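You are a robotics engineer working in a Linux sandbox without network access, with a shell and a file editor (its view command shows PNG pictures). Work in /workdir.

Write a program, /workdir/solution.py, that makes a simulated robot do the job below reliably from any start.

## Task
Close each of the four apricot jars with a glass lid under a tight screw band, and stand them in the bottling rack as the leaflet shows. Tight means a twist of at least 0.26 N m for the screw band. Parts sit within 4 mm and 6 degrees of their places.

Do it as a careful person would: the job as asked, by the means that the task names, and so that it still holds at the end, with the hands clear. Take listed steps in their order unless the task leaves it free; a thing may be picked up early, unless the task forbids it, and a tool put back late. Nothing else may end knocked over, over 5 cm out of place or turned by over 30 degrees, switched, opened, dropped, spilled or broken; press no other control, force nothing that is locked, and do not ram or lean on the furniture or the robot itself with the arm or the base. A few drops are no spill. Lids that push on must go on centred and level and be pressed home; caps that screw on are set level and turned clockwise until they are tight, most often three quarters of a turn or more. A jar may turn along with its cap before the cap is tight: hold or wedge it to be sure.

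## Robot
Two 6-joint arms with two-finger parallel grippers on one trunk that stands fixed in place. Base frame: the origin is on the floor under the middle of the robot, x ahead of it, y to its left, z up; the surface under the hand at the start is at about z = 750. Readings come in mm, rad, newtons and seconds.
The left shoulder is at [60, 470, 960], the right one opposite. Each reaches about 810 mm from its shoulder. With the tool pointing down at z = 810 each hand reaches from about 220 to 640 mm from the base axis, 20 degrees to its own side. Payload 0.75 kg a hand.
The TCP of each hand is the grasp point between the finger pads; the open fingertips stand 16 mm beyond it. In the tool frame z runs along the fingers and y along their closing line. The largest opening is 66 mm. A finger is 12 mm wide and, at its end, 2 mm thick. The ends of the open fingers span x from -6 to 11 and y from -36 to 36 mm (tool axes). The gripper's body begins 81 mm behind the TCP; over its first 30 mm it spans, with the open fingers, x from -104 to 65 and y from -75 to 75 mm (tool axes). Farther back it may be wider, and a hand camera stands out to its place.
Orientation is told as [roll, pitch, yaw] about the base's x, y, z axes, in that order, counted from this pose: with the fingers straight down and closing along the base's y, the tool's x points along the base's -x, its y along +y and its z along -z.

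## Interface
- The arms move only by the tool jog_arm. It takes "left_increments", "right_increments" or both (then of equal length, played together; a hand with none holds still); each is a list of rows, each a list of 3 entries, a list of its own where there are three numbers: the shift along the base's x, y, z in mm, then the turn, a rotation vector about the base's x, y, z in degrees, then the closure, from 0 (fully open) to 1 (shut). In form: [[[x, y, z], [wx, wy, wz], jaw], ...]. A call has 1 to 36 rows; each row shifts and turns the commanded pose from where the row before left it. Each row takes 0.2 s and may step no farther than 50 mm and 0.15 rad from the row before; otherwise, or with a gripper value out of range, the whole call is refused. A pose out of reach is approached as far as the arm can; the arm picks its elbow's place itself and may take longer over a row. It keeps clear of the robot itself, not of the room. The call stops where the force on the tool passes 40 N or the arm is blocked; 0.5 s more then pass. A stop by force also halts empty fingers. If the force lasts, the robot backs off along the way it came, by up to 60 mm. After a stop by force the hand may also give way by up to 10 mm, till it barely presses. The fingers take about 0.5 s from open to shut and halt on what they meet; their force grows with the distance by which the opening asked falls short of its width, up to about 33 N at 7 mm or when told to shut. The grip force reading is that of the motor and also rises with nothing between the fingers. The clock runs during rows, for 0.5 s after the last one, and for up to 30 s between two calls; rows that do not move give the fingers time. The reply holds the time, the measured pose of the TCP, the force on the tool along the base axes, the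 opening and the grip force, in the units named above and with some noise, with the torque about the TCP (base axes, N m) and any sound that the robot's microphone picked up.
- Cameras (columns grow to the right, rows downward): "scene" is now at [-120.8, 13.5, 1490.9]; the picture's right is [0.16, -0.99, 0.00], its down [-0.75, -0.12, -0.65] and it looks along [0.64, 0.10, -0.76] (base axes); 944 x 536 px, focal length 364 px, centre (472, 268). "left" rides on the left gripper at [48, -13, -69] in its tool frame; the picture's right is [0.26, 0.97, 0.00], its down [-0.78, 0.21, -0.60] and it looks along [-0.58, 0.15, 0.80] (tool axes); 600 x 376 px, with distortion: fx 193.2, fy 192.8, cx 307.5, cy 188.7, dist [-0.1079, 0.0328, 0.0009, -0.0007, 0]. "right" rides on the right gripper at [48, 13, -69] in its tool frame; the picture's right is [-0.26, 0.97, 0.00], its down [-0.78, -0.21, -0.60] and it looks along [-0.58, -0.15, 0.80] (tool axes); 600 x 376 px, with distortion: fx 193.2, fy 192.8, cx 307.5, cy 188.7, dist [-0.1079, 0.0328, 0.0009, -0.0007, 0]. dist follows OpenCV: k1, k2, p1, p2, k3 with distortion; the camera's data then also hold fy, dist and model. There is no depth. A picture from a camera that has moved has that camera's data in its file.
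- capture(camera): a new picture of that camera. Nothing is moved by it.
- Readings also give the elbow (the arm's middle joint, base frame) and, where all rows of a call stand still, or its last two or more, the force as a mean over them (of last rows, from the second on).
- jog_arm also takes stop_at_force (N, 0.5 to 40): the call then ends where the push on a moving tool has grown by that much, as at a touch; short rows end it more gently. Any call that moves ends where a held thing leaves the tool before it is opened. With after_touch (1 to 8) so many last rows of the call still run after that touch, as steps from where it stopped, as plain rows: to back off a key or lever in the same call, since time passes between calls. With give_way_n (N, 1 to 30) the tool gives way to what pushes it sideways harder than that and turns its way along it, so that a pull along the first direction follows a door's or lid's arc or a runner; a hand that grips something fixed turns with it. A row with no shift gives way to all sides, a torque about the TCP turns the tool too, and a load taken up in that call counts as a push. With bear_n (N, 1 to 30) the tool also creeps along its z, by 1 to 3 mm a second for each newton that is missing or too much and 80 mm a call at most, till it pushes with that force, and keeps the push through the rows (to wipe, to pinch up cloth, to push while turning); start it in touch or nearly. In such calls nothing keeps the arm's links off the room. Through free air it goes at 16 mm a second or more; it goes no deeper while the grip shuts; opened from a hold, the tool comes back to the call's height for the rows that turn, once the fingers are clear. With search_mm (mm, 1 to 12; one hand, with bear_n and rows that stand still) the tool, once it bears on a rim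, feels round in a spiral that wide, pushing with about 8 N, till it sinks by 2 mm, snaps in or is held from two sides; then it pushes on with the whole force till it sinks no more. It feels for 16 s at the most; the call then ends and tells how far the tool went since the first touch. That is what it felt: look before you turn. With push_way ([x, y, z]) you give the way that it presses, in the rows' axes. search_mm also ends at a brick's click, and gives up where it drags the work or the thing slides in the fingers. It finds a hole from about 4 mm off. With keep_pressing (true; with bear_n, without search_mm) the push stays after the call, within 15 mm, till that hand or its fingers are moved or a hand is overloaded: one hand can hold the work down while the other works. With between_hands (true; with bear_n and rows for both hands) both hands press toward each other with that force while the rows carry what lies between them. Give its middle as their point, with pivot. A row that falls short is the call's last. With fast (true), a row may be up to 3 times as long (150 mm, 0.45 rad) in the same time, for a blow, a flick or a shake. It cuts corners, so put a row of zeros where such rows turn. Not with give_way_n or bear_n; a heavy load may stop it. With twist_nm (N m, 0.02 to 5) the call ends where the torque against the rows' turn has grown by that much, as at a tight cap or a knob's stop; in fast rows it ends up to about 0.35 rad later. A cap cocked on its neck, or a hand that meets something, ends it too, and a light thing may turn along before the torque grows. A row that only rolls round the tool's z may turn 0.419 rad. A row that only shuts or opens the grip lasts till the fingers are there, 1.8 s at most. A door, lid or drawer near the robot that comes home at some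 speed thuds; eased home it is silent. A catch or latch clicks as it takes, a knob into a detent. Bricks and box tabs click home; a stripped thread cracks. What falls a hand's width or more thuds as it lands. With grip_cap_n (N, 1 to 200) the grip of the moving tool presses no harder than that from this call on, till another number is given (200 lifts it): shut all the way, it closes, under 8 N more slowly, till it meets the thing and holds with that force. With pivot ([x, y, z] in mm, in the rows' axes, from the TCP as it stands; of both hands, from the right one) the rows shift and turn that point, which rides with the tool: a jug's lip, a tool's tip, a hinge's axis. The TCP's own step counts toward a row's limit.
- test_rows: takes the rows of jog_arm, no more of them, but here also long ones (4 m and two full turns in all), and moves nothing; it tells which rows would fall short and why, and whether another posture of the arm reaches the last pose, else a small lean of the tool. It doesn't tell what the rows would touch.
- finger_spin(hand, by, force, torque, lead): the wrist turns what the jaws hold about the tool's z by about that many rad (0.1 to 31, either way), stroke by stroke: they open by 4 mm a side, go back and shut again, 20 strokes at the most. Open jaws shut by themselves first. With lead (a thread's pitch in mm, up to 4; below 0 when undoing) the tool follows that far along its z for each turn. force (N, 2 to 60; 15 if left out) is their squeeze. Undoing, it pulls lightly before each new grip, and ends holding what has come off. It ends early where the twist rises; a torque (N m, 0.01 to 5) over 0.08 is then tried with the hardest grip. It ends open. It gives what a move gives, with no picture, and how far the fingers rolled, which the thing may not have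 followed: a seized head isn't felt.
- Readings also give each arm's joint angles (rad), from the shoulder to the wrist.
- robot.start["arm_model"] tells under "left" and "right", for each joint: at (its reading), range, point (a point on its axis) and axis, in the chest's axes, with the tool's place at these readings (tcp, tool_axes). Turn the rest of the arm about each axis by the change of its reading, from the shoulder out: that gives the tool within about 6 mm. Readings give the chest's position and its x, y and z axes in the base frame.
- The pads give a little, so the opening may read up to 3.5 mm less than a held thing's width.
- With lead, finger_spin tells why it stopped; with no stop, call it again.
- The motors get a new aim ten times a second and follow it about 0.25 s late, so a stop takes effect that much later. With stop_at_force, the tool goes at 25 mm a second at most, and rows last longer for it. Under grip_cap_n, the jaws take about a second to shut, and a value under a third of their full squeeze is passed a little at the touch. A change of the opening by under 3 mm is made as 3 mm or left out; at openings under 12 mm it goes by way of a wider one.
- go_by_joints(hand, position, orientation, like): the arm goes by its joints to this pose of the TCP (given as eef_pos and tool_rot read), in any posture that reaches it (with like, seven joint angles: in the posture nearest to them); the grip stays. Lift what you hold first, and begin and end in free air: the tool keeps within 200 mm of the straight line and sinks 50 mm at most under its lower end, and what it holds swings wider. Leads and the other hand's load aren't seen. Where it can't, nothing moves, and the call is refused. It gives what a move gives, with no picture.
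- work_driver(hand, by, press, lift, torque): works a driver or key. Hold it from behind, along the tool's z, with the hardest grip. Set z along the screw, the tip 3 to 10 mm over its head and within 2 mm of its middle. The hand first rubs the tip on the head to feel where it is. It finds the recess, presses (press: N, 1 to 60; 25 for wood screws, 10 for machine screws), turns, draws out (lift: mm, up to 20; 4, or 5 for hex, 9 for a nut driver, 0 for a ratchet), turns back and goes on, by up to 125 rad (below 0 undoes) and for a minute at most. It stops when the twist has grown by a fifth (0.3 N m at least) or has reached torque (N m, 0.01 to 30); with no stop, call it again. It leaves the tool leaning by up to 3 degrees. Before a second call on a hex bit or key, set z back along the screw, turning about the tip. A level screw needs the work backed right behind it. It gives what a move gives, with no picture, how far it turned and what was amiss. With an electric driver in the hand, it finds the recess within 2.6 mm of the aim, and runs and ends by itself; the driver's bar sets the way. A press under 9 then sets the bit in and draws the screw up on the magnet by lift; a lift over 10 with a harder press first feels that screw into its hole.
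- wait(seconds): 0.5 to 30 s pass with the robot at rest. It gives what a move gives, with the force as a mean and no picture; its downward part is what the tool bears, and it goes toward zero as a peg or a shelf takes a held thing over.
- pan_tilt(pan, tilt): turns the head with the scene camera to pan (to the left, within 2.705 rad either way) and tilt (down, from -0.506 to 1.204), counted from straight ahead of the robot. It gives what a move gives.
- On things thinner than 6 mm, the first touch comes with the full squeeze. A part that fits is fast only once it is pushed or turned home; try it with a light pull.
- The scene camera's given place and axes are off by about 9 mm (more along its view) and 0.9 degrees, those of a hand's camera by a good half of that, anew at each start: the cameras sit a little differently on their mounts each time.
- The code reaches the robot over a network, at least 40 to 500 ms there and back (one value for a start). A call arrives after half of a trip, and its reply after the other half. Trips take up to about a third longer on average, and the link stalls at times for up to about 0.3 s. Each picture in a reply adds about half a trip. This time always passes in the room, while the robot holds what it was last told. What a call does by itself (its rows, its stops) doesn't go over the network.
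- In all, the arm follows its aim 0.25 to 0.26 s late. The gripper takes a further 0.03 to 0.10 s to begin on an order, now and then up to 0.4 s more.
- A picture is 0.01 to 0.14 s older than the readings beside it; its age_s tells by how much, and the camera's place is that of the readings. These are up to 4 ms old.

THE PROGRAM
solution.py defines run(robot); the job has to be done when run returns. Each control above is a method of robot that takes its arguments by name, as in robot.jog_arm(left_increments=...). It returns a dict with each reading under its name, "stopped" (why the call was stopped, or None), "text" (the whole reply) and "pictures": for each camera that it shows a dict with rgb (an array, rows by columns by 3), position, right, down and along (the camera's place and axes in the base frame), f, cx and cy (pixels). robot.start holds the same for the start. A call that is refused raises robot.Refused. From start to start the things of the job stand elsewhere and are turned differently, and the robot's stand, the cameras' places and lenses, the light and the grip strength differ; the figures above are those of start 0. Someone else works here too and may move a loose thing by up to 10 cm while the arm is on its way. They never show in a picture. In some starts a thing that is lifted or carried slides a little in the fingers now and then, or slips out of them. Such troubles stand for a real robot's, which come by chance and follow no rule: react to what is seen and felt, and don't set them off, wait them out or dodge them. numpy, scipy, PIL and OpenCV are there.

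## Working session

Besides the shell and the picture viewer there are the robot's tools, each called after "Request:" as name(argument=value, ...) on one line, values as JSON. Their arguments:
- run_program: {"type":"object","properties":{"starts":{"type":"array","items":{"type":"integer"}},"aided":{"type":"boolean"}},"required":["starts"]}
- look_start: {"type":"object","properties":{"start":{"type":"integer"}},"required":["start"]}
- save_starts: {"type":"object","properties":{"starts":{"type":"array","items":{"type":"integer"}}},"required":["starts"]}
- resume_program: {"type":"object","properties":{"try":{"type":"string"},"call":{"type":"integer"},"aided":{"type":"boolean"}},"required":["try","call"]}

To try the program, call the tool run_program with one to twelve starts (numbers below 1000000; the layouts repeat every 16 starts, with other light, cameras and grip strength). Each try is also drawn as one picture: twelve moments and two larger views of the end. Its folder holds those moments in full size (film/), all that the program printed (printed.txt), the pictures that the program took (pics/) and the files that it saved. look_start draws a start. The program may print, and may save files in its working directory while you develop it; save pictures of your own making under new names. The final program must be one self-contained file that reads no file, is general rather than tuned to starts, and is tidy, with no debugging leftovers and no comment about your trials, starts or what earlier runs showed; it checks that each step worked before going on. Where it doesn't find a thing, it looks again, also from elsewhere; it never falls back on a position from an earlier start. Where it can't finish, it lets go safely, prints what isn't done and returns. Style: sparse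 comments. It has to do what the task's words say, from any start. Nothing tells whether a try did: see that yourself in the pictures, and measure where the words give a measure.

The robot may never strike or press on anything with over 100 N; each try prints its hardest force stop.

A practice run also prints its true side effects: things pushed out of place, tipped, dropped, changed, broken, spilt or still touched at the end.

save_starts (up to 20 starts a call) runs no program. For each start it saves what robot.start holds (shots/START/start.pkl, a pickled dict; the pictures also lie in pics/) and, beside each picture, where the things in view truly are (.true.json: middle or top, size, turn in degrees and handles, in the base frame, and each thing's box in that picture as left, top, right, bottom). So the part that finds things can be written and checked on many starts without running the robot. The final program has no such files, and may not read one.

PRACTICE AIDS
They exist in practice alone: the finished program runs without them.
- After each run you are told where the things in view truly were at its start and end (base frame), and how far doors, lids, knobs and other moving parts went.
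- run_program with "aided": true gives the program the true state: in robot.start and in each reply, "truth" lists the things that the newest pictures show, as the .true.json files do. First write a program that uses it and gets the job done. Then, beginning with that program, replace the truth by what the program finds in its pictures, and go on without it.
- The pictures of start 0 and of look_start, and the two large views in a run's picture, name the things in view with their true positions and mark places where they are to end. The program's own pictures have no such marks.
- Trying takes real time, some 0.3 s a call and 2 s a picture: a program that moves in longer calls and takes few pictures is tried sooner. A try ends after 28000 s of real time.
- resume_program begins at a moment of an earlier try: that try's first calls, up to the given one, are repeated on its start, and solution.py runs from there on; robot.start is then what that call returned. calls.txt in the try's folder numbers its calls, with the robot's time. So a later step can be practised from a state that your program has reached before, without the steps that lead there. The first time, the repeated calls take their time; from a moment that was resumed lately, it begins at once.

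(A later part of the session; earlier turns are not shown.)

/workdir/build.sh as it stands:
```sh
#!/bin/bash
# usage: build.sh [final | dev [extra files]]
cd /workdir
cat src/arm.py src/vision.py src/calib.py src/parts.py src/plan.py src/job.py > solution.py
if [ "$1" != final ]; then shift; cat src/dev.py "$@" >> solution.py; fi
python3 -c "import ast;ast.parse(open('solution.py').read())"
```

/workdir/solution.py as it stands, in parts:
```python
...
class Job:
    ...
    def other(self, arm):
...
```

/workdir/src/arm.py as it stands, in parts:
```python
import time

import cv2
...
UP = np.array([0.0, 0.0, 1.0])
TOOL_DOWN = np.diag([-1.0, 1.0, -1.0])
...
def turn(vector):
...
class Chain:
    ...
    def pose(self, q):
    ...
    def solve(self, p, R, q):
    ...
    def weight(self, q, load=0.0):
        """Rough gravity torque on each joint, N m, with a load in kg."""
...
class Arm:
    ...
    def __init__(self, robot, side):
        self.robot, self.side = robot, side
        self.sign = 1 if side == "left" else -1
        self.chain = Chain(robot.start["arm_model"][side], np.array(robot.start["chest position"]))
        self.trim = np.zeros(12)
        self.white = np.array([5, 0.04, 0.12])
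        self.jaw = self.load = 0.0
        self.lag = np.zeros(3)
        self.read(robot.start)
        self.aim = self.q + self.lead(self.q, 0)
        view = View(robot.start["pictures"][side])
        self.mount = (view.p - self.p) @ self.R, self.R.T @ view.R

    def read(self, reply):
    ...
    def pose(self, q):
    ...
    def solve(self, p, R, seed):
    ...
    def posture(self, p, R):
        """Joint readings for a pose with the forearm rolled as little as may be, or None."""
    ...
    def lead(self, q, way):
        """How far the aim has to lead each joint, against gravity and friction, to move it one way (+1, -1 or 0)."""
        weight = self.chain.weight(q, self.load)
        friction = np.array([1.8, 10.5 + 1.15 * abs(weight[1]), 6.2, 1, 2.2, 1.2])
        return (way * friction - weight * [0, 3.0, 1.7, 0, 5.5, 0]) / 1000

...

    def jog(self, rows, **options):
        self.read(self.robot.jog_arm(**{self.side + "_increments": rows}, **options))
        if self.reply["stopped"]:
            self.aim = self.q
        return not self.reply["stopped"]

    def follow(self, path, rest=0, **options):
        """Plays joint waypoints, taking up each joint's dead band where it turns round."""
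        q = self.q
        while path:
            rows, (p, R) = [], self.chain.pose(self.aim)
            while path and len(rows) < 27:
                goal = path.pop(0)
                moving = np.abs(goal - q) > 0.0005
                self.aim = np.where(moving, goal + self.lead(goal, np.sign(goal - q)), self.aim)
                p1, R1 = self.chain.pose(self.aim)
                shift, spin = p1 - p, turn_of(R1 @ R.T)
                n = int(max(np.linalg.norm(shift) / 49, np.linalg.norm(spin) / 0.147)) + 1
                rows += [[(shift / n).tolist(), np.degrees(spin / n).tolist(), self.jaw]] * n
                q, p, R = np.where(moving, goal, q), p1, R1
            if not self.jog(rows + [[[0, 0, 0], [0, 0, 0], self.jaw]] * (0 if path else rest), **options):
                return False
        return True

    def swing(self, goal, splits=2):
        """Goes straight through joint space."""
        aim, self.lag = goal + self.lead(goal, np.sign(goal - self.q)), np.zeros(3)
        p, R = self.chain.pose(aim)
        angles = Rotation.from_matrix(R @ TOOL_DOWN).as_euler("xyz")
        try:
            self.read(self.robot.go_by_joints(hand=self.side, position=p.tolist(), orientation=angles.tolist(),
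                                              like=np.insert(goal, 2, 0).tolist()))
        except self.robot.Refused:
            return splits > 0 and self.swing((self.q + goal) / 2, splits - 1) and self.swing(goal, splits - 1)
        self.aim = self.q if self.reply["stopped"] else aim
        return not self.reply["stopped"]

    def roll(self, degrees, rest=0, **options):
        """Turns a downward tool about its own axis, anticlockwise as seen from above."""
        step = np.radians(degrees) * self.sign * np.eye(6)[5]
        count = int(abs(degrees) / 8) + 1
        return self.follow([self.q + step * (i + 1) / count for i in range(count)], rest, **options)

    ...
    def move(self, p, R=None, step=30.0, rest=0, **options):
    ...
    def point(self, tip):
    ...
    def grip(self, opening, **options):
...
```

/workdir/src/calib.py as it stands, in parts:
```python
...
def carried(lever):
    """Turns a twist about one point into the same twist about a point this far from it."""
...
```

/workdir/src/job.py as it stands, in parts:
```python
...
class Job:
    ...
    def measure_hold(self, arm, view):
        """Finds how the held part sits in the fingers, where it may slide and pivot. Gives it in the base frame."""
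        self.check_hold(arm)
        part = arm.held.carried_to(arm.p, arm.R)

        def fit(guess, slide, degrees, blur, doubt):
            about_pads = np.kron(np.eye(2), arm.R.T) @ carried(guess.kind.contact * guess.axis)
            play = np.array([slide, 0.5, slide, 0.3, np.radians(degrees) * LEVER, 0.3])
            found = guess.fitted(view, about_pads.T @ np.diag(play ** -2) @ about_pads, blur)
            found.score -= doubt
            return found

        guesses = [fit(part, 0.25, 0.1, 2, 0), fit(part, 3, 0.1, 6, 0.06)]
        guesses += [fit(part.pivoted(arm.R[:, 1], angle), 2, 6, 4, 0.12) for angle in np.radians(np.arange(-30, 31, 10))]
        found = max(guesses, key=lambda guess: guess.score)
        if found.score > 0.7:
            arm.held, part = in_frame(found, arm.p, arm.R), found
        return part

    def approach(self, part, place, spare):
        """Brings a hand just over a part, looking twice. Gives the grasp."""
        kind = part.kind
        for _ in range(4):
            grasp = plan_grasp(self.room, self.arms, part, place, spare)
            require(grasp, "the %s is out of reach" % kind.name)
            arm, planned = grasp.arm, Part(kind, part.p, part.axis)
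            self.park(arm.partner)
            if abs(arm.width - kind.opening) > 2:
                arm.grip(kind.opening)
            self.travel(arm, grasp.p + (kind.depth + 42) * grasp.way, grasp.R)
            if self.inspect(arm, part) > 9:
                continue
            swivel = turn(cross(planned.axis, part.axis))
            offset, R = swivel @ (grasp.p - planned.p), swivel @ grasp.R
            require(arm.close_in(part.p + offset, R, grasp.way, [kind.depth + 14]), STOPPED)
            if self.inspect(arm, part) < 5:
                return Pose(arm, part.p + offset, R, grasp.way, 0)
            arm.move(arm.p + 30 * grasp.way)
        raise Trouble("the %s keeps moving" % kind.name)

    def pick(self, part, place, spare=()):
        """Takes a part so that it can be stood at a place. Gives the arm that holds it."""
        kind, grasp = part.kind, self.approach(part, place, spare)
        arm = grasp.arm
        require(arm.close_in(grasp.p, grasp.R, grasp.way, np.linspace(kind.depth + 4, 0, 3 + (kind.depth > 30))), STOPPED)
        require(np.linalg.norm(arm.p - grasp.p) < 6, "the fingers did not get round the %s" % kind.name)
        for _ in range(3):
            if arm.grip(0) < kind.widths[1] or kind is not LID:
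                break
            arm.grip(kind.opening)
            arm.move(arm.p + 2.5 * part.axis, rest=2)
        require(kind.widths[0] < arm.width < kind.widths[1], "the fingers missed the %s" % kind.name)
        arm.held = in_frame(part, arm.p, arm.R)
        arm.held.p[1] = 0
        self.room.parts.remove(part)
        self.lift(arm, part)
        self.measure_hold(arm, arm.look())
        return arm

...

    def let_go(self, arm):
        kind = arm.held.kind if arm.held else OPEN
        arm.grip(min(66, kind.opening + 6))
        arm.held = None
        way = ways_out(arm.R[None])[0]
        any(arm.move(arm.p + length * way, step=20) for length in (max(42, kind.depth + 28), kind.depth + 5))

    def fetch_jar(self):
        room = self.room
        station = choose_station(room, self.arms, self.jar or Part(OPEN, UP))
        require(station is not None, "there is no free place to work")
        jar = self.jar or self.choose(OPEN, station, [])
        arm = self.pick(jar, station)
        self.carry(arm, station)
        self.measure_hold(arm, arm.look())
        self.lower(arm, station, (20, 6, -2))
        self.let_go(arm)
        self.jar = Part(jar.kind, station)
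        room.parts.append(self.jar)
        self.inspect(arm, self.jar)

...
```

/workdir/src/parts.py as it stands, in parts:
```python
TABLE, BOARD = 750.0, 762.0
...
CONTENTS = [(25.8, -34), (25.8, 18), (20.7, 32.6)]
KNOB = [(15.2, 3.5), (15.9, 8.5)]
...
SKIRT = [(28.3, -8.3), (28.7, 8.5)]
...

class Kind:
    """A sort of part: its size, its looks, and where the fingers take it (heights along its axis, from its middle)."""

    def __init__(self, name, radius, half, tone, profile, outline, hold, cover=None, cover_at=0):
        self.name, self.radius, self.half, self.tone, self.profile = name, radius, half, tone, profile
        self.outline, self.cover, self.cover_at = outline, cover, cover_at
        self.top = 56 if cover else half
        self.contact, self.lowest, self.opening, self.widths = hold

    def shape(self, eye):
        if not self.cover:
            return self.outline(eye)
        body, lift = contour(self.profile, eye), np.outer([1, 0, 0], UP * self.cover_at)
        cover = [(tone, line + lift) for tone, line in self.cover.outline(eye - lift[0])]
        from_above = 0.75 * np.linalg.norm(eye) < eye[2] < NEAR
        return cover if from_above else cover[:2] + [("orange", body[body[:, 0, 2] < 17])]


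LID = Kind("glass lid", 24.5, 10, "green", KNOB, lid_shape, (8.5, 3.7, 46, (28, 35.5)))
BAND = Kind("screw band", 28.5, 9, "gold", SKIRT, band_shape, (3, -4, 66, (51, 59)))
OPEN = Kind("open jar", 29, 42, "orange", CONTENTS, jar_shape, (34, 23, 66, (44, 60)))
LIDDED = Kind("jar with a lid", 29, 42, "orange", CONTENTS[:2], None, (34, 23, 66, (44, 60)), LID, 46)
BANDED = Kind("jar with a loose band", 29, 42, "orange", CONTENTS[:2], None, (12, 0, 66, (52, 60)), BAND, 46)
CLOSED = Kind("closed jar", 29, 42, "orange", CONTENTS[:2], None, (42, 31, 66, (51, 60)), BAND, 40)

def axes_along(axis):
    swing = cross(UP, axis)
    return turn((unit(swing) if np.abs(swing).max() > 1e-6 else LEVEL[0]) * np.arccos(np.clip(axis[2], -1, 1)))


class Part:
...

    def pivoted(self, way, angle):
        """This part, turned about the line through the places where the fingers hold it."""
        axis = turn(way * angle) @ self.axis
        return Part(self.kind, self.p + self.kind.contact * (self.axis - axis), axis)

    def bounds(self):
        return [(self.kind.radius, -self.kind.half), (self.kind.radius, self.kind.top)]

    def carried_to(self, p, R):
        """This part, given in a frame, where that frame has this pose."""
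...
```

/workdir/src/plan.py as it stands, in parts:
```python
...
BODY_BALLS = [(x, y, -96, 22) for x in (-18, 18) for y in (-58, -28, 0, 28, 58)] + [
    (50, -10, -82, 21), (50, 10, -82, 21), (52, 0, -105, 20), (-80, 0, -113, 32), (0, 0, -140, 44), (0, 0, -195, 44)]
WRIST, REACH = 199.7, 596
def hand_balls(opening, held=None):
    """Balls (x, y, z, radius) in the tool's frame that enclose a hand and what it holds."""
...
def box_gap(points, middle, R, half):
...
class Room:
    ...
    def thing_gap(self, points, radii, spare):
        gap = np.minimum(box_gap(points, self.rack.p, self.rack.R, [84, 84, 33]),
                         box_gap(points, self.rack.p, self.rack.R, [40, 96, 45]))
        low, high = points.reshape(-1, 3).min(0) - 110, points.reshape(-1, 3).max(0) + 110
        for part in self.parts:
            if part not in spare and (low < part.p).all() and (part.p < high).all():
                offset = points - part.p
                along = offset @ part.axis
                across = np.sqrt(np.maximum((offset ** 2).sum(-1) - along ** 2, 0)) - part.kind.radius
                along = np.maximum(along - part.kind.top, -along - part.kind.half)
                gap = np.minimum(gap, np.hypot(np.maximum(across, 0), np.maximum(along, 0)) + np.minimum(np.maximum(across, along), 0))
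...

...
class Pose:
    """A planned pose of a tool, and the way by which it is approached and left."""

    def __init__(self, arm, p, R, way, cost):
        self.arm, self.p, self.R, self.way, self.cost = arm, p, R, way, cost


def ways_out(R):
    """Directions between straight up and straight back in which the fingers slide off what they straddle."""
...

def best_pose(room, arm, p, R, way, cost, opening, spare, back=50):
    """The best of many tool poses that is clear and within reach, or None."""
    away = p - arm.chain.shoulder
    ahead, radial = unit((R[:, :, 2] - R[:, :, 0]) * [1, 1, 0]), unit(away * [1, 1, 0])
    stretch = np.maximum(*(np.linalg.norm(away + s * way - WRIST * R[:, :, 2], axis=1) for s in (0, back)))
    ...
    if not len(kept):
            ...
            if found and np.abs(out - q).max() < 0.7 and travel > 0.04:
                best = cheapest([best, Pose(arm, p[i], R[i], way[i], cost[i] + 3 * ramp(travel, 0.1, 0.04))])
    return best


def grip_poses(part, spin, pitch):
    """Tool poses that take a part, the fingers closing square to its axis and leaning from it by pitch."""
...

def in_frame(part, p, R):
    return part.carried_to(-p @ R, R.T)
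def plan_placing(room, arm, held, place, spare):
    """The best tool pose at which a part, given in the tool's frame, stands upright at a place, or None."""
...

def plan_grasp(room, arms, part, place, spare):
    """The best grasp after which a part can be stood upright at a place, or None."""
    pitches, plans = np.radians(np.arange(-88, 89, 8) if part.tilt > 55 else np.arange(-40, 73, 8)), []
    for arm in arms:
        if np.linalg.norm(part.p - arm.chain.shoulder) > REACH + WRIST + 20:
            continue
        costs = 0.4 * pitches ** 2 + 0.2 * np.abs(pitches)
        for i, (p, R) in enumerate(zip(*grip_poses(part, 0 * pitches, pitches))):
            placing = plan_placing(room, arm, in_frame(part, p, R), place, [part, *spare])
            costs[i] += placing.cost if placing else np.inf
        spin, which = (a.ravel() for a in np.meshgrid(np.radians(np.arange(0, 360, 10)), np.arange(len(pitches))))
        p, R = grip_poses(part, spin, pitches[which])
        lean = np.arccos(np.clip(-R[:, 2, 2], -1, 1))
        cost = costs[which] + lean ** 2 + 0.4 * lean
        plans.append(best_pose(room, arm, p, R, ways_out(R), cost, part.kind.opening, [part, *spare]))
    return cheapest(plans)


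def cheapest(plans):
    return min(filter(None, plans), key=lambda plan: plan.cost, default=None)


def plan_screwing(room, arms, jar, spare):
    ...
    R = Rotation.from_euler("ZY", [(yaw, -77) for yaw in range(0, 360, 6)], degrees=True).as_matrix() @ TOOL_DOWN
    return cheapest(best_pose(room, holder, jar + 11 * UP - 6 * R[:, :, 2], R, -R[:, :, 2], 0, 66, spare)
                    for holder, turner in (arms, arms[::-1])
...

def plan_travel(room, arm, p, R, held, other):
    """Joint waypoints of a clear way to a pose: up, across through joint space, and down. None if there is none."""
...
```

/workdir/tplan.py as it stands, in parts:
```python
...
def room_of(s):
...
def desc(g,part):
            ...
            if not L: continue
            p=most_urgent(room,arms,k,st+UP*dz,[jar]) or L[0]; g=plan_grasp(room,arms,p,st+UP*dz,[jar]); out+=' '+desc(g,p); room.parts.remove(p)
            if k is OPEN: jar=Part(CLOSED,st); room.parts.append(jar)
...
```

```bash
cd /workdir; cat > ed.py <<'E'
A,V,C,P,L,J,D=['/workdir/src/%s.py'%n for n in ('arm','vision','calib','parts','plan','job','dev')]
def sub(f,a,b,n=1):
    s=open(f).read(); assert s.count(a)>=1,(f,a); assert n==0 or s.count(a)==1,('many',a); open(f,'w').write(s.replace(a,b))
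def between(f,a,b,new):
    "replaces from the start of a up to (not including) b; b=None: to the end"
    s=open(f).read(); assert s.count(a)==1,(f,a,s.count(a)); i=s.index(a); j=len(s) if b is None else s.index(b,i+1); open(f,'w').write(s[:i]+new+s[j:])
E
python3 - <<'E'
from ed import *
sub(A,'''        self.jaw = self.load = 0.0
        self.lag = np.zeros(3)
''','''        self.partner = self.held = None
        self.jaw, self.lag = 0.0, np.zeros(3)
''')
sub(A,'''self.chain.weight(q, self.load)''','''self.chain.weight(q, self.held.kind.mass if self.held else 0)''')
between(A,"    def jog(","    def follow(",'''    def order(self, control, **arguments):
        """Runs one of the robot's controls. Gives whether it ran to its end."""
        reply = control(**arguments)
        for arm in (self, self.partner):
            arm.read(reply)
        if reply["stopped"]:
            self.aim = self.q
        return not reply["stopped"]

    def jog(self, rows, **options):
        return self.order(self.robot.jog_arm, **{self.side + "_increments": rows}, **options)

''')
between(A,"    def swing(","    def roll(",'''    def swing(self, goal, splits=2):
        """Goes straight through joint space."""
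        if not self.follow([self.q + 0.02 * (goal - self.q)]):
            return False
        before, self.aim, self.lag = self.aim, goal + self.lead(goal, np.sign(goal - self.q)), np.zeros(3)
        p, R = self.chain.pose(self.aim)
        angles = Rotation.from_matrix(R @ TOOL_DOWN).as_euler("xyz")
        try:
            return self.order(self.robot.go_by_joints, hand=self.side, position=p.tolist(), orientation=angles.tolist(),
                              like=np.insert(goal, 2, 0).tolist())
        except self.robot.Refused:
            self.aim = before
            return splits > 0 and self.swing((self.q + goal) / 2, splits - 1) and self.swing(goal, splits - 1)

''')
sub(P,"""        self.contact, self.lowest, self.opening, self.widths = hold
""","""        self.contact, self.lowest, self.opening, self.widths = hold
        self.depth = self.top - self.lowest
        self.mass = 0.25 if tone == "orange" else 0.0
""")
sub(P,"(8.5, 3.7, 46, (28, 35.5))","(7.5, 2.7, 46, (28, 35.5))")
sub(P,"jar_shape, (34, 23, 66, (44, 60)))","jar_shape, BY_THE_BODY)")
sub(P,"None, (34, 23, 66, (44, 60)), LID, 46)","None, BY_THE_BODY, LID, 46)")
sub(P,"None, (12, 0, 66, (52, 60)), BAND, 46)","None, BY_THE_BODY, BAND, 46)")
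sub(P,"LID = Kind(","BY_THE_BODY = 11, -1, 66, (46, 61)\nLID = Kind(")
sub(L,"""                         box_gap(points, self.rack.p, self.rack.R, [40, 96, 45]))
""","""                         box_gap(points, self.rack.p, self.rack.R, [40, 96, 45]))
        behind_board = (points - self.board.p) @ self.board.R @ [0.9, 0, -0.42] - 170
        gap = np.minimum(gap, np.maximum(-behind_board, TABLE + 60 - points[..., 2]))
""")
sub(L,"""        plans.append(best_pose(room, arm, p, R, ways_out(R), cost, part.kind.opening, [part, *spare]))
""","""        under = [other for other in spare if np.linalg.norm((other.p - part.p)[:2]) < 30]
        plans.append(best_pose(room, arm, p, R, ways_out(R), cost, part.kind.opening, [part, *under], part.kind.depth + 42))
""")
sub(L,"jar + 11 * UP - 6 * R[:, :, 2]","jar + 11 * UP - 3 * R[:, :, 2]")
between(L,"def plan_travel",None,'''def plan_travel(room, arm, p, R):
    """A clear way to a pose: how far to rise, joint waypoints across, and how far to come down. None if there is none."""
    balls, goal = hand_balls(arm.width, arm.held), arm.posture(p, R)
    if goal is None:
        return None
    other_balls = np.array(BODY_BALLS, float)
    in_the_way = arm.partner.p + other_balls[:, :3] @ arm.partner.R.T

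    def shortfall(route):
        path = np.vstack([np.linspace(a, b, int(np.abs(b - a).max() / 0.04) + 3) for a, b in zip(route, route[1:])])
        places, axes = map(np.array, zip(*map(arm.pose, path)))
        points = places[:, None] + balls[:, :3] @ axes.transpose(0, 2, 1)
        apart = np.linalg.norm(points[:, :, None] - in_the_way, axis=-1) - balls[:, 3:] - other_balls[:, 3]
        gaps = np.minimum(np.minimum(*room.gaps(places, axes, balls)), apart.min((1, 2)))
        wanted = np.minimum(*(gaps[end] + 0.25 * np.linalg.norm(places - places[end], axis=1) for end in (0, -1)))
        return (np.minimum(wanted, 30) - gaps).max() + np.maximum(12 - gaps[[0, -1]], 0).sum() / 2

    def above(q, p, R):
        raised = [(lift, *arm.solve(p + lift * UP, R, q)) for lift in (35, 70, 110, 160)]
        return [(0, q)] + [(lift, q) for lift, q, found in raised if found]

    best = np.inf, None
    choices = [(rise + fall + 500 * arch, rise, fall, [first, *[(first + last) / 2 - [0, arch, 0, 0, 0, 0]] * (arch > 0), last])
               for rise, first in above(arm.q, arm.p, arm.R) for fall, last in above(goal, p, R) for arch in (0, 0.15, 0.35)]
    for effort, rise, fall, route in sorted(choices, key=lambda choice: choice[0]):
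        if effort >= best[0]:
            break
        short = shortfall(route)
        if short < 16 and effort + 40 * max(short - 2, 0) < best[0]:
            best = effort + 40 * max(short - 2, 0), (rise, route[1:], fall)
    return best[1]
''')
sub('/workdir/tplan.py',"[jar]) or L[0]","[jar]*(jar is not None)) or L[0]")
sub('/workdir/tplan.py',"st+UP*dz,[jar]);","st+UP*dz,[jar]*(jar is not None));")
E
grep -n "def clearance\|def roll" src/*.py; tail -3 src/dev.py | cut -c1-100; python3 tplan.py $(seq 0 15)
```

```text
src/arm.py:207:    def roll(self, degrees, rest=0, **options):
src/plan.py:61:    def clearance(self, arm, p, R):
    if hasattr(arm, 'aim'): MOVES.append(dict(side=arm.side, t=reply['clock'], n=DEV['n'], aim=arm.a
wrap(Arm, 'read', after=_rd)
wrap(Arm, 'close_in', after=lambda r, m, arm, target, R, way, stages, tip=(0, 0, 0): not arm.held an
0 t18  | (320,0 l0.3) r1.5/p40 r0.0/p0 l0.0/p0 r0.3/p15 | (320,0 l0.3) l0.0/p0 r0.0/p0 l0.0/p0 l1.2/p31 | (320,0 l0.3) r0.0/p0 l0.1/p0 r0.3/p16 r0.0/p0 | (320,0 l0.3) l0.0/p0 l0.0/p0 r1.1/p47T19 r0.3/p15
1 t14  | (320,0 l0.3) l0.0/p0 r0.0/p0 r0.1/p0 r1.0/p31 | (320,0 l0.3) r0.0/p0 l0.0/p0 l0.1/p7 l1.2/p39 | (320,0 l0.3) l0.5/p23 r0.3/p16 l0.0/p0 r0.3/p15 | (320,0 l0.3) NONE(713,-76,T0) l0.0/p0 r0.7/p24 l0.5/p23
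2 t16  | (320,140 r0.2) l1.1/p39 l0.1/p7 l0.4/p16T18 l0.4/p15 | (320,0 l0.3) l0.0/p0 l0.0/p0 r0.0/p0 l0.1/p8 | (320,0 l0.3) l0.1/p7 l0.0/p0 l0.0/p0 l0.0/p0 | (320,0 l0.3) r0.4/p16 r0.3/p16 r0.0/p0 l0.0/p0
3 t16  | (320,0 l0.3) l0.0/p0 l0.0/p0 r0.0/p0 l0.7/p23 | (320,0 l0.3) r0.1/p8 r0.0/p0 l0.0/p0 l0.3/p15 | (320,0 l0.3) l0.3/p15 l0.0/p0 l0.0/p0 l0.2/p8 | (320,0 l0.3) r0.9/p32 r0.7/p24 r0.0/p0 l0.0/p0
4 t14  | (320,0 l0.3) l0.0/p0 l0.0/p0 r0.0/p0 l1.1/p31 | (320,0 l0.3) l0.0/p0 l0.0/p0 r0.0/p0 l0.5/p23 | (320,0 l0.3) r1.4/p40 r0.6/p24 l0.1/p0 l0.4/p15 | (320,0 l0.3) r4.2/p72T73 r0.6/p24 l0.1/p7 l0.1/p8
5 t14  | (320,0 l0.3) l0.0/p0 l0.0/p0 l0.0/p0 r1.0/p31 | (320,0 l0.3) r0.0/p0 l0.1/p7 r0.0/p0 l1.2/p39 | (320,0 l0.3) r0.0/p0 r0.5/p24 r0.0/p0 r0.3/p15 | (320,0 l0.3) l0.5/p23 r2.2/p56 l0.1/p7 l0.5/p23
6 t17  | (320,-20 r0.3) l0.0/p0 r0.0/p0 r1.8/p47T20 r0.1/p0 | (320,0 l0.3) l0.2/p7 r0.0/p0 r0.0/p0 r0.4/p15 | (320,0 l0.3) r0.3/p8 l0.5/p23 l0.1/p7 r0.0/p0 | (320,0 l0.3) r0.3/p8 l0.6/p23 l0.2/p7 r0.0/p0
7 t15  | (320,0 l0.3) r1.0/p32 l0.0/p0 l0.0/p0 r0.3/p15 | (320,0 l0.3) r0.3/p16 r0.0/p0 r0.0/p0 l1.2/p31 | (320,0 l0.3) l0.0/p0 l0.2/p7 l0.0/p0 r0.0/p0 | (320,0 l0.3) l0.0/p0 r0.6/p32T30 r0.1/p8 r0.3/p15
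8 t16  | (320,0 l0.3) r0.0/p0 l0.0/p0 r0.0/p0 r0.6/p23 | (320,0 l0.3) l0.0/p0 r0.0/p0 l0.0/p0 l0.8/p23 | (320,0 l0.3) r0.0/p0 r0.7/p24 l0.0/p0 r0.1/p8 | (320,0 l0.3) l0.1/p0 l0.6/p23 r0.8/p39T24 l0.3/p8
9 t17  | (320,0 l0.3) l3.2/p47 l0.0/p0 l0.0/p0 r0.9/p31 | (320,0 l0.3) r0.0/p0 l0.0/p0 r0.0/p0 l0.5/p15 | (320,0 l0.3) l0.0/p0 r0.0/p0 l0.0/p0 r0.3/p15 | (320,0 l0.3) l0.3/p15 r0.5/p24 r0.1/p8 l0.1/p0
10 t18  | (320,-20 l0.3) l1.4/p39 l0.1/p0 l0.0/p0 l0.7/p23 | (320,0 l0.3) l0.0/p0 r0.0/p0 l0.0/p0 l0.3/p15 | (320,0 l0.3) r0.0/p0 l0.0/p0 r0.4/p8 l0.2/p8 | (320,0 l0.3) r0.3/p16 l0.6/p32T33 r1.6/p48 l0.0/p0
11 t16  | (320,100 r0.2) l0.0/p0 l0.0/p0 l0.3/p15 l0.7/p23 | (320,0 l0.3) r0.0/p0 r0.0/p0 l0.0/p0 l0.3/p15 | (320,0 l0.3) l0.1/p7 r0.1/p8 r0.0/p0 l0.2/p8 | (320,0 l0.3) r1.0/p32 l0.6/p40T40 l0.0/p0 l0.0/p0
12 t14  | (320,0 l0.3) r1.4/p40 l0.0/p0 r0.0/p0 r0.3/p15 | (320,0 l0.3) r0.0/p0 l0.0/p0 r0.1/p8 l1.2/p31 | (320,0 l0.3) l0.0/p0 r0.4/p16 l0.0/p0 r0.0/p0 | (320,0 l0.3) l0.3/p15 r0.6/p24 l0.4/p16T19 r0.3/p15
13 t16  | (320,0 l0.3) r0.0/p0 l0.0/p0 l0.0/p0 r0.9/p31 | (320,0 l0.3) r0.0/p0 l0.0/p0 l0.0/p0 l0.5/p15 | (320,0 l0.3) l0.0/p0 r0.0/p0 r0.4/p16 r0.3/p15 | (320,0 l0.3) l1.9/p72T90 r1.3/p40 r0.7/p24 l0.1/p0
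14 t15  | (320,0 l0.3) r1.6/p48 r0.0/p0 r0.0/p0 r1.0/p31 | (320,0 l0.3) l0.0/p0 l0.0/p0 l0.0/p0 l1.2/p39 | (320,0 l0.3) r0.0/p0 r0.1/p8 r0.0/p0 r0.3/p15 | (320,0 l0.3) l0.1/p7 l0.7/p32T37 l0.1/p7 l0.5/p23
15 t12  | (320,0 l0.3) l0.0/p0 l0.0/p0 l0.0/p0 r0.9/p31 | (320,0 l0.3) l0.1/p7 l0.0/p0 r0.0/p0 l0.5/p15 | (320,0 l0.3) r0.2/p8 r0.0/p0 r0.0/p0 r0.3/p15 | (320,0 l0.3) r0.3/p16 r0.7/p32T38 l0.0/p0 l0.1/p0
```

```bash
cd /workdir; cat > /tmp/t1.py <<'E'
import sys; sys.path.insert(0,'/workdir'); sys.argv=['x']
exec(open('/workdir/tplan.py').read())
for s in (0,1,9,10,12,14,4):
    room=room_of(s); st=np.array([320,0,792.])
    jar=max([p for p in room.parts if p.kind is OPEN],key=lambda p:min(np.linalg.norm((p.p-a.chain.shoulder)[:2]) for a in arms))
    print(s,room.board.p,jar.p,[int(np.linalg.norm((jar.p-a.chain.shoulder)[:2])) for a in arms],end=' ')
    for c,l in ((11,-1),(15,5),(17,10),(35.5,29)):
        OPEN.contact,OPEN.lowest=c,l; OPEN.depth=42-l
        g=plan_grasp(room,arms,jar,st,[]); print(desc(g,jar),end=' ')
        if g: print('w%.1f'%abs(g.arm.chain.weight(g.arm.posture(g.p,g.R))[1]),'gap %.0f'%room.gaps(g.p[None],g.R[None],hand_balls(66),[jar])[1][0],end=' | ')
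    print()
E
python3 /tmp/t1.py
```

```text
0 [520. -60. 762.] [652. -60. 804.] [794, 720] r1.5/p40 w11.1 gap 26 | r1.5/p40 w11.1 gap 31 | r1.4/p40 w11.1 gap 35 | r1.4/p40 w11.0 gap 54 | 
1 [570. -10. 762.] [713. -76. 804.] [851, 762] NONE(713,-76,T0) NONE(713,-76,T0) r4.1/p64 w11.1 gap 23 | r2.3/p56 w11.2 gap 30 | 
9 [520.  40. 762.] [666.  47. 804.] [739, 796] l3.2/p47 w11.2 gap 20 | l1.9/p47 w11.2 gap 25 | l1.8/p47 w11.1 gap 27 | l2.0/p47 w11.1 gap 43 | 
10 [520.  90. 762.] [657.  76. 804.] [715, 808] l1.4/p39 w11.1 gap 29 | l1.4/p39 w11.0 gap 33 | l1.3/p39 w11.0 gap 37 | l1.3/p39 w10.9 gap 55 | 
12 [520. -60. 762.] [654. -69. 804.] [802, 716] r1.4/p40 w11.1 gap 27 | r1.4/p40 w11.0 gap 32 | r1.4/p40 w11.0 gap 36 | r1.4/p40 w11.0 gap 54 | 
14 [570. -10. 762.] [ 696. -118.  804.] [866, 726] r1.6/p48 w11.0 gap 22 | r1.6/p48 w10.9 gap 21 | r1.5/p40 w11.2 gap 33 | r1.5/p40 w11.2 gap 41 | 
4 [570.  90. 762.] [ 702. -156.  804.] [896, 714] r1.4/p40 w11.0 gap 45 | r1.4/p40 w11.0 gap 50 | r1.3/p40 w11.0 gap 52 | r1.3/p40 w10.9 gap 64 | 
```

```bash
cd /workdir; python3 - <<'E'
from ed import *
between(P,"class Kind:","    def shape(",'''class Kind:
    """A sort of part: its size, its looks, and its grips: heights of pads and fingertips along its axis, and a cost."""

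    def __init__(self, name, radius, half, tone, profile, outline, hold, cover=None, cover_at=0):
        self.name, self.radius, self.half, self.tone, self.profile = name, radius, half, tone, profile
        self.outline, self.cover, self.cover_at = outline, cover, cover_at
        self.top = 56 if cover else half
        self.opening, self.widths, *self.grips = hold
        self.mass = 0.25 if tone == "orange" else 0.0

''')
between(P,"BY_THE_BODY = ","def axes_along",'''BY_BODY_OR_NECK = 66, (46, 61), (11, -1, 0), (35.5, 29, 1.2)
LID = Kind("glass lid", 24.5, 10, "green", KNOB, lid_shape, (46, (28, 35.5), (7.5, 2.7, 0)))
BAND = Kind("screw band", 28.5, 9, "gold", SKIRT, band_shape, (66, (51, 59), (3, -4, 0)))
OPEN = Kind("open jar", 29, 42, "orange", CONTENTS, jar_shape, BY_BODY_OR_NECK)
LIDDED = Kind("jar with a lid", 29, 42, "orange", CONTENTS[:2], None, BY_BODY_OR_NECK, LID, 46)
BANDED = Kind("jar with a loose band", 29, 42, "orange", CONTENTS[:2], None, BY_BODY_OR_NECK[:3], BAND, 46)
CLOSED = Kind("closed jar", 29, 42, "orange", CONTENTS[:2], None, (66, (51, 61), (42, 31, 0), (11, -1, 1.2)), BAND, 40)


''')
between(P,"    def pivoted(","    def bounds(",'''    def pivoted(self, height, way, angle):
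        """This part, turned about a line through its axis at some height."""
        axis = turn(way * angle) @ self.axis
        return Part(self.kind, self.p + height * (self.axis - axis), axis)

''')
sub(L,'''    def __init__(self, arm, p, R, way, cost):
        self.arm, self.p, self.R, self.way, self.cost = arm, p, R, way, cost
''','''    def __init__(self, arm, p, R, way, depth, cost):
        self.arm, self.p, self.R, self.way, self.depth, self.cost = arm, p, R, way, depth, cost
''')
sub(L,'''opening, spare, back=50):
    """The best of many tool poses that is clear and within reach, or None."""
    away = p - arm.chain.shoulder
''','''opening, spare, depth=8):
    """The best of many tool poses that is clear and within reach, or None. The fingers straddle a part by depth."""
    away, back = p - arm.chain.shoulder, depth + 42
''')
sub(L,"Pose(arm, p[i], R[i], way[i], cost[i]","Pose(arm, p[i], R[i], way[i], depth, cost[i]")
between(L,"def grip_poses","def in_frame",'''def grip_poses(part, pads, tips, spin, pitch):
    """Tool poses that take a part, the fingers closing square to its axis and leaning from it by pitch."""
    R = part.R @ Rotation.from_euler("ZY", np.c_[spin, -pitch]).as_matrix() @ TOOL_DOWN
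    beyond = np.clip(16 - (pads - tips - 6 * np.abs(np.sin(pitch))) / np.cos(pitch), 2, 14)
    return part.p + pads * part.axis - beyond[:, None] * R[:, :, 2], R


''')
between(L,"def plan_grasp","def cheapest",'''def plan_grasp(room, arms, part, place, spare):
    """The best grasp after which a part can be stood upright at a place, or None."""
    kind, best = part.kind, None
    pitches = np.radians(np.arange(-88, 89, 8) if part.tilt > 55 else np.arange(-40, 73, 8))
    spin, which = (a.ravel() for a in np.meshgrid(np.radians(np.arange(0, 360, 10)), np.arange(len(pitches))))
    under = [other for other in spare if np.linalg.norm((other.p - part.p)[:2]) < 30]
    for (pads, tips, penalty), arm in itertools.product(kind.grips, arms):
        if np.linalg.norm(part.p - arm.chain.shoulder) > REACH + WRIST + 20 or best and best.cost < penalty:
            continue
        costs = penalty + 0.4 * pitches ** 2 + 0.2 * np.abs(pitches)
        for i, (p, R) in enumerate(zip(*grip_poses(part, pads, tips, 0 * pitches, pitches))):
            placing = plan_placing(room, arm, in_frame(part, p, R), place, [part, *spare])
            costs[i] += placing.cost if placing else np.inf
        p, R = grip_poses(part, pads, tips, spin, pitches[which])
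        lean = np.arccos(np.clip(-R[:, 2, 2], -1, 1))
        cost = costs[which] + lean ** 2 + 0.4 * lean
        depth = kind.radius + 14 if part.tilt > 55 else kind.top - tips
        best = cheapest([best, best_pose(room, arm, p, R, ways_out(R), cost, kind.opening, [part, *under], depth)])
    return best


''')
sub(A,"import time\n","import itertools\nimport time\n")
sub(J,'''        part = arm.held.carried_to(arm.p, arm.R)

        def fit(''','''        part = arm.held.carried_to(arm.p, arm.R)
        pads = min((arm.point([0, 0, 8]) - part.p) @ part.axis, part.kind.top - 3)

        def fit(''')
sub(J,"carried(guess.kind.contact * guess.axis)","carried(pads * guess.axis)")
sub(J,"part.pivoted(arm.R[:, 1], angle)","part.pivoted(pads, arm.R[:, 1], angle)")
sub(J,"(kind.depth + 42) * grasp.way","(grasp.depth + 42) * grasp.way")
sub(J,"[kind.depth + 14]","[grasp.depth + 14]")
sub(J,"return Pose(arm, part.p + offset, R, grasp.way, 0)","grasp.p, grasp.R = part.p + offset, R\n                return grasp")
sub(J,"np.linspace(kind.depth + 4, 0, 3 + (kind.depth > 30))","np.linspace(grasp.depth + 4, 0, 3 + (grasp.depth > 30))")
between(J,"    def let_go(","    def fetch_jar",'''    def let_go(self, arm):
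        part = arm.held
        depth = part.kind.top + (part.p - [0, 0, 16]) @ part.axis if part else 40
        arm.grip(min(66, part.kind.opening + 6) if part else 66)
        arm.held = None
        way = ways_out(arm.R[None])[0]
        any(arm.move(arm.p + (depth + clear) * way, step=20) for clear in (32, 10))

''')
E
python3 tplan.py 1 9 13; ./build.sh dev
```

```text
1 t14  | (320,0 l0.3) r3.5/p56 r0.0/p0 r0.1/p0 r1.0/p31 | (320,0 l0.3) l0.0/p0 l0.0/p0 l0.1/p7 l1.2/p39 | (320,0 l0.3) r0.0/p0 r0.3/p16 l0.0/p0 r0.3/p15 | (320,0 l0.3) l0.5/p23 l0.0/p0 r0.7/p24 l0.5/p23
9 t17  | (320,0 l0.3) l3.2/p47 l0.0/p0 l0.0/p0 r0.9/p31 | (320,0 l0.3) r0.0/p0 l0.0/p0 r0.0/p0 l0.5/p15 | (320,0 l0.3) l0.0/p0 r0.0/p0 l0.0/p0 r0.3/p15 | (320,0 l0.3) l0.3/p15 r0.5/p24 r0.1/p8 l0.1/p0
13 t17  | (320,0 l0.3) r0.0/p0 l0.0/p0 l0.0/p0 r0.9/p31 | (320,0 l0.3) r0.0/p0 l0.0/p0 l0.0/p0 l0.5/p15 | (320,0 l0.3) l0.0/p0 r0.0/p0 r0.4/p16 r0.3/p15 | (320,0 l0.3) l1.9/p72T90 r1.3/p40 r0.7/p24 l0.1/p0
```

Request:
run_program(starts=[48,50,51,49], aided=true)

```text
start 48: the program ran to its end; ended at 463 s after 321 calls; force stops 0; side effects: none; picture: runs/042_start48/film.png
truly, at the start (base frame, mm): apricot preserve jar middle [492.0, 302.0, 804.0], turned -167.0 degrees; glass jar lid middle [521.0, 137.0, 772.0], turned 156.0 degrees; apricot preserve jar middle [652.0, -60.0, 804.0], turned 72.0 degrees; glass jar lid middle [398.0, -313.0, 772.0], turned -3.0 degrees; apricot preserve jar middle [420.0, 106.0, 804.0], turned -159.0 degrees; glass jar lid middle [441.0, 184.0, 772.0], turned -3.0 degrees; apricot preserve jar middle [434.0, -220.0, 804.0], turned 111.0 degrees; glass jar lid middle [501.0, -313.0, 772.0], turned 86.0 degrees; screw band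 middle [580.0, 270.0, 771.0], turned -90.0 degrees; screw band middle [682.0, -205.0, 768.0], turned 56.0 degrees; screw band middle [381.0, 272.0, 771.0], turned -125.0 degrees; screw band middle [664.0, -331.0, 771.0], turned -120.0 degrees; bottling rack middle [505.0, -60.0, 784.0], turned -90.0 degrees; bottling board middle [520.0, -60.0, 756.0], turned -90.0 degrees
truly, at the end (base frame, mm): apricot preserve jar middle [492.0, 302.0, 804.0], turned -167.0 degrees; glass jar lid middle [521.0, 137.0, 772.0], turned 156.0 degrees; apricot preserve jar middle [321.0, 48.0, 778.0], turned -5.0 degrees; glass jar lid middle [326.0, 94.0, 779.0], turned -5.0 degrees; apricot preserve jar middle [420.0, 106.0, 804.0], turned -159.0 degrees; glass jar lid middle [441.0, 184.0, 772.0], turned -3.0 degrees; apricot preserve jar middle [434.0, -220.0, 804.0], turned 111.0 degrees; glass jar lid middle [501.0, -313.0, 772.0], turned 86.0 degrees; screw band middle [580.0, 270.0, 771.0], turned -90.0 degrees; screw band middle [682.0, -205.0, 768.0], turned 56.0 degrees; screw band middle [325.0, 88.0, 778.0], turned -5.0 degrees; screw band middle [664.0, -331.0, 771.0], turned -120.0 degrees; khaki shorts middle [541.0, -573.0, 783.0], its own corners (two of the hem, then the upper outer ends) [[551.0, -528.0, 751.0], [422.0, -537.0, 751.0], [423.0, -641.0, 756.0], [571.0, -667.0, 752.0]], the middle of its top edge [465.0, -594.0, 751.0], 18% lying open
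Not done: 4 of the 4 jars are not closed and in the rack, because the jar with a loose band is not where it was.

start 50: the program ran to its end; ended at 1389 s after 765 calls; force stops 5, the hardest at 47 N; side effects: none; picture: runs/042_start50/film.png
truly, at the start (base frame, mm): apricot preserve jar middle [618.0, 385.0, 804.0], turned -75.0 degrees; glass jar lid middle [384.0, 437.0, 772.0], turned -29.0 degrees; apricot preserve jar middle [556.0, -89.0, 804.0], turned -27.0 degrees; glass jar lid middle [601.0, -178.0, 772.0], turned 38.0 degrees; apricot preserve jar middle [378.0, 325.0, 804.0], turned -151.0 degrees; glass jar lid middle [533.0, 396.0, 772.0], turned -113.0 degrees; apricot preserve jar middle [661.0, 122.0, 804.0], turned 64.0 degrees; glass jar lid middle [387.0, -11.0, 772.0], turned -76.0 degrees; screw band middle [580.0, 470.0, 771.0], turned -90.0 degrees; screw band middle [402.0, -209.0, 771.0], turned -152.0 degrees; screw band middle [424.0, 524.0, 767.0], turned -108.0 degrees; screw band middle [509.0, -194.0, 771.0], turned 0.0 degrees; bottling rack middle [505.0, 140.0, 784.0], turned -90.0 degrees; bottling board middle [520.0, 140.0, 756.0], turned -90.0 degrees; khaki shorts middle [541.0, -374.0, 783.0], its own corners (two of the hem, then the upper outer ends) [[551.0, -328.0, 751.0], [422.0, -337.0, 751.0], [423.0, -441.0, 756.0], [571.0, -467.0, 752.0]], the middle of its top edge [465.0, -394.0, 751.0], 18% lying open
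truly, at the end (base frame, mm): apricot preserve jar middle [618.0, 385.0, 804.0], turned -75.0 degrees; glass jar lid middle [325.0, 317.0, 760.0], turned -48.0 degrees; apricot preserve jar middle [556.0, -89.0, 804.0], turned -27.0 degrees; glass jar lid middle [462.0, -127.0, 850.0], turned 42.0 degrees; apricot preserve jar middle [462.0, -126.0, 804.0], turned 81.0 degrees; glass jar lid middle [325.0, 196.0, 760.0], turned -130.0 degrees; apricot preserve jar middle [298.0, 29.0, 792.0], turned -13.0 degrees; glass jar lid middle [299.0, 29.0, 838.0], turned -60.0 degrees; screw band middle [580.0, 470.0, 771.0], turned -90.0 degrees; screw band middle [402.0, -209.0, 771.0], turned -152.0 degrees; screw band middle [462.0, -126.0, 844.0], turned -22.0 degrees; screw band middle [298.0, 29.0, 832.0], turned -143.0 degrees; khaki shorts middle [541.0, -374.0, 783.0], its own corners (two of the hem, then the upper outer ends) [[551.0, -328.0, 751.0], [422.0, -337.0, 751.0], [423.0, -441.0, 756.0], [571.0, -467.0, 752.0]], the middle of its top edge [465.0, -394.0, 751.0], 18% lying open
Not done: 4 of the 4 jars are not closed and in the rack, because there is no free place to work.

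start 51: the program ran to its end; ended at 365 s after 245 calls; force stops 0; side effects: none; picture: runs/042_start51/film.png
truly, at the start (base frame, mm): apricot preserve jar middle [636.0, 257.0, 804.0], turned 3.0 degrees; glass jar lid middle [573.0, 502.0, 760.0], turned -84.0 degrees; apricot preserve jar middle [667.0, -163.0, 804.0], turned -160.0 degrees; glass jar lid middle [463.0, -155.0, 772.0], turned -91.0 degrees; apricot preserve jar middle [475.0, 250.0, 804.0], turned -90.0 degrees; glass jar lid middle [508.0, 329.0, 772.0], turned -135.0 degrees; apricot preserve jar middle [475.0, -70.0, 804.0], turned -90.0 degrees; glass jar lid middle [595.0, -75.0, 772.0], turned -124.0 degrees; screw band middle [580.0, 420.0, 771.0], turned -90.0 degrees; screw band middle [382.0, -204.0, 771.0], turned 55.0 degrees; screw band middle [474.0, 457.0, 771.0], turned -44.0 degrees; screw band middle [501.0, -266.0, 771.0], turned -72.0 degrees; bottling rack middle [505.0, 90.0, 784.0], turned -90.0 degrees; bottling board middle [520.0, 90.0, 756.0], turned -90.0 degrees
truly, at the end (base frame, mm): apricot preserve jar middle [636.0, 257.0, 804.0], turned 3.0 degrees; glass jar lid middle [573.0, 502.0, 760.0], turned -84.0 degrees; apricot preserve jar middle [667.0, -163.0, 804.0], turned -160.0 degrees; glass jar lid middle [463.0, -155.0, 772.0], turned -91.0 degrees; apricot preserve jar middle [312.0, -15.0, 778.0], turned -172.0 degrees; glass jar lid middle [319.0, -60.0, 779.0], turned 8.0 degrees; apricot preserve jar middle [475.0, -70.0, 804.0], turned -90.0 degrees; glass jar lid middle [595.0, -75.0, 772.0], turned -124.0 degrees; screw band middle [580.0, 420.0, 771.0], turned -90.0 degrees; screw band middle [318.0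, -54.0, 778.0], turned -172.0 degrees; screw band middle [474.0, 457.0, 771.0], turned -44.0 degrees; screw band middle [501.0, -266.0, 771.0], turned -72.0 degrees; khaki shorts middle [541.0, -424.0, 783.0], its own corners (two of the hem, then the upper outer ends) [[551.0, -378.0, 751.0], [422.0, -387.0, 751.0], [423.0, -491.0, 756.0], [571.0, -517.0, 752.0]], the middle of its top edge [465.0, -444.0, 751.0], 18% lying open
Not done: 4 of the 4 jars are not closed and in the rack, because there is no free place to work.

start 49: the program ran to its end; ended at 708 s after 435 calls; force stops 3, the hardest at 40 N; side effects: none; picture: runs/042_start49/film.png
truly, at the start (base frame, mm): apricot preserve jar middle [614.0, 146.0, 804.0], turned 20.0 degrees; glass jar lid middle [537.0, 397.0, 760.0], turned 37.0 degrees; apricot preserve jar middle [713.0, -76.0, 804.0], turned -171.0 degrees; glass jar lid middle [454.0, -340.0, 772.0], turned 10.0 degrees; apricot preserve jar middle [432.0, 151.0, 804.0], turned 62.0 degrees; glass jar lid middle [575.0, 233.0, 772.0], turned 167.0 degrees; apricot preserve jar middle [434.0, -197.0, 804.0], turned 84.0 degrees; glass jar lid middle [603.0, -190.0, 772.0], turned 120.0 degrees; screw band middle [630.0, 320.0, 771.0], turned -90.0 degrees; screw band middle [615.0, -379.0, 771.0], turned -144.0 degrees; screw band middle [525.0, 320.0, 771.0], turned -90.0 degrees; screw band middle [710.0, -334.0, 771.0], turned 21.0 degrees; bottling rack middle [555.0, -10.0, 784.0], turned -90.0 degrees; bottling board middle [570.0, -10.0, 756.0], turned -90.0 degrees
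truly, at the end (base frame, mm): apricot preserve jar middle [614.0, 146.0, 804.0], turned 20.0 degrees; glass jar lid middle [537.0, 397.0, 760.0], turned 37.0 degrees; apricot preserve jar middle [318.0, -198.0, 792.0], turned -152.0 degrees; apricot preserve jar middle [301.0, 23.0, 799.0], turned 42.0 degrees; glass jar lid middle [306.0, -8.0, 833.0], turned 156.0 degrees; apricot preserve jar middle [337.0, -49.0, 778.0], turned -154.0 degrees; glass jar lid middle [603.0, -190.0, 772.0], turned 120.0 degrees; screw band middle [306.0, -5.0, 831.0], turned -79.0 degrees; screw band middle [355.0, -85.0, 778.0], turned 26.0 degrees; screw band middle [525.0, 320.0, 771.0], turned -90.0 degrees; screw band middle [710.0, -334.0, 771.0], turned 21.0 degrees; khaki shorts middle [591.0, -523.0, 784.0], its own corners (two of the hem, then the upper outer ends) [[601.0, -478.0, 751.0], [472.0, -487.0, 751.0], [473.0, -591.0, 756.0], [621.0, -617.0, 752.0]], the middle of its top edge [515.0, -544.0, 751.0], 18% lying open
Not done: 4 of the 4 jars are not closed and in the rack, because there is no free place to work.
```

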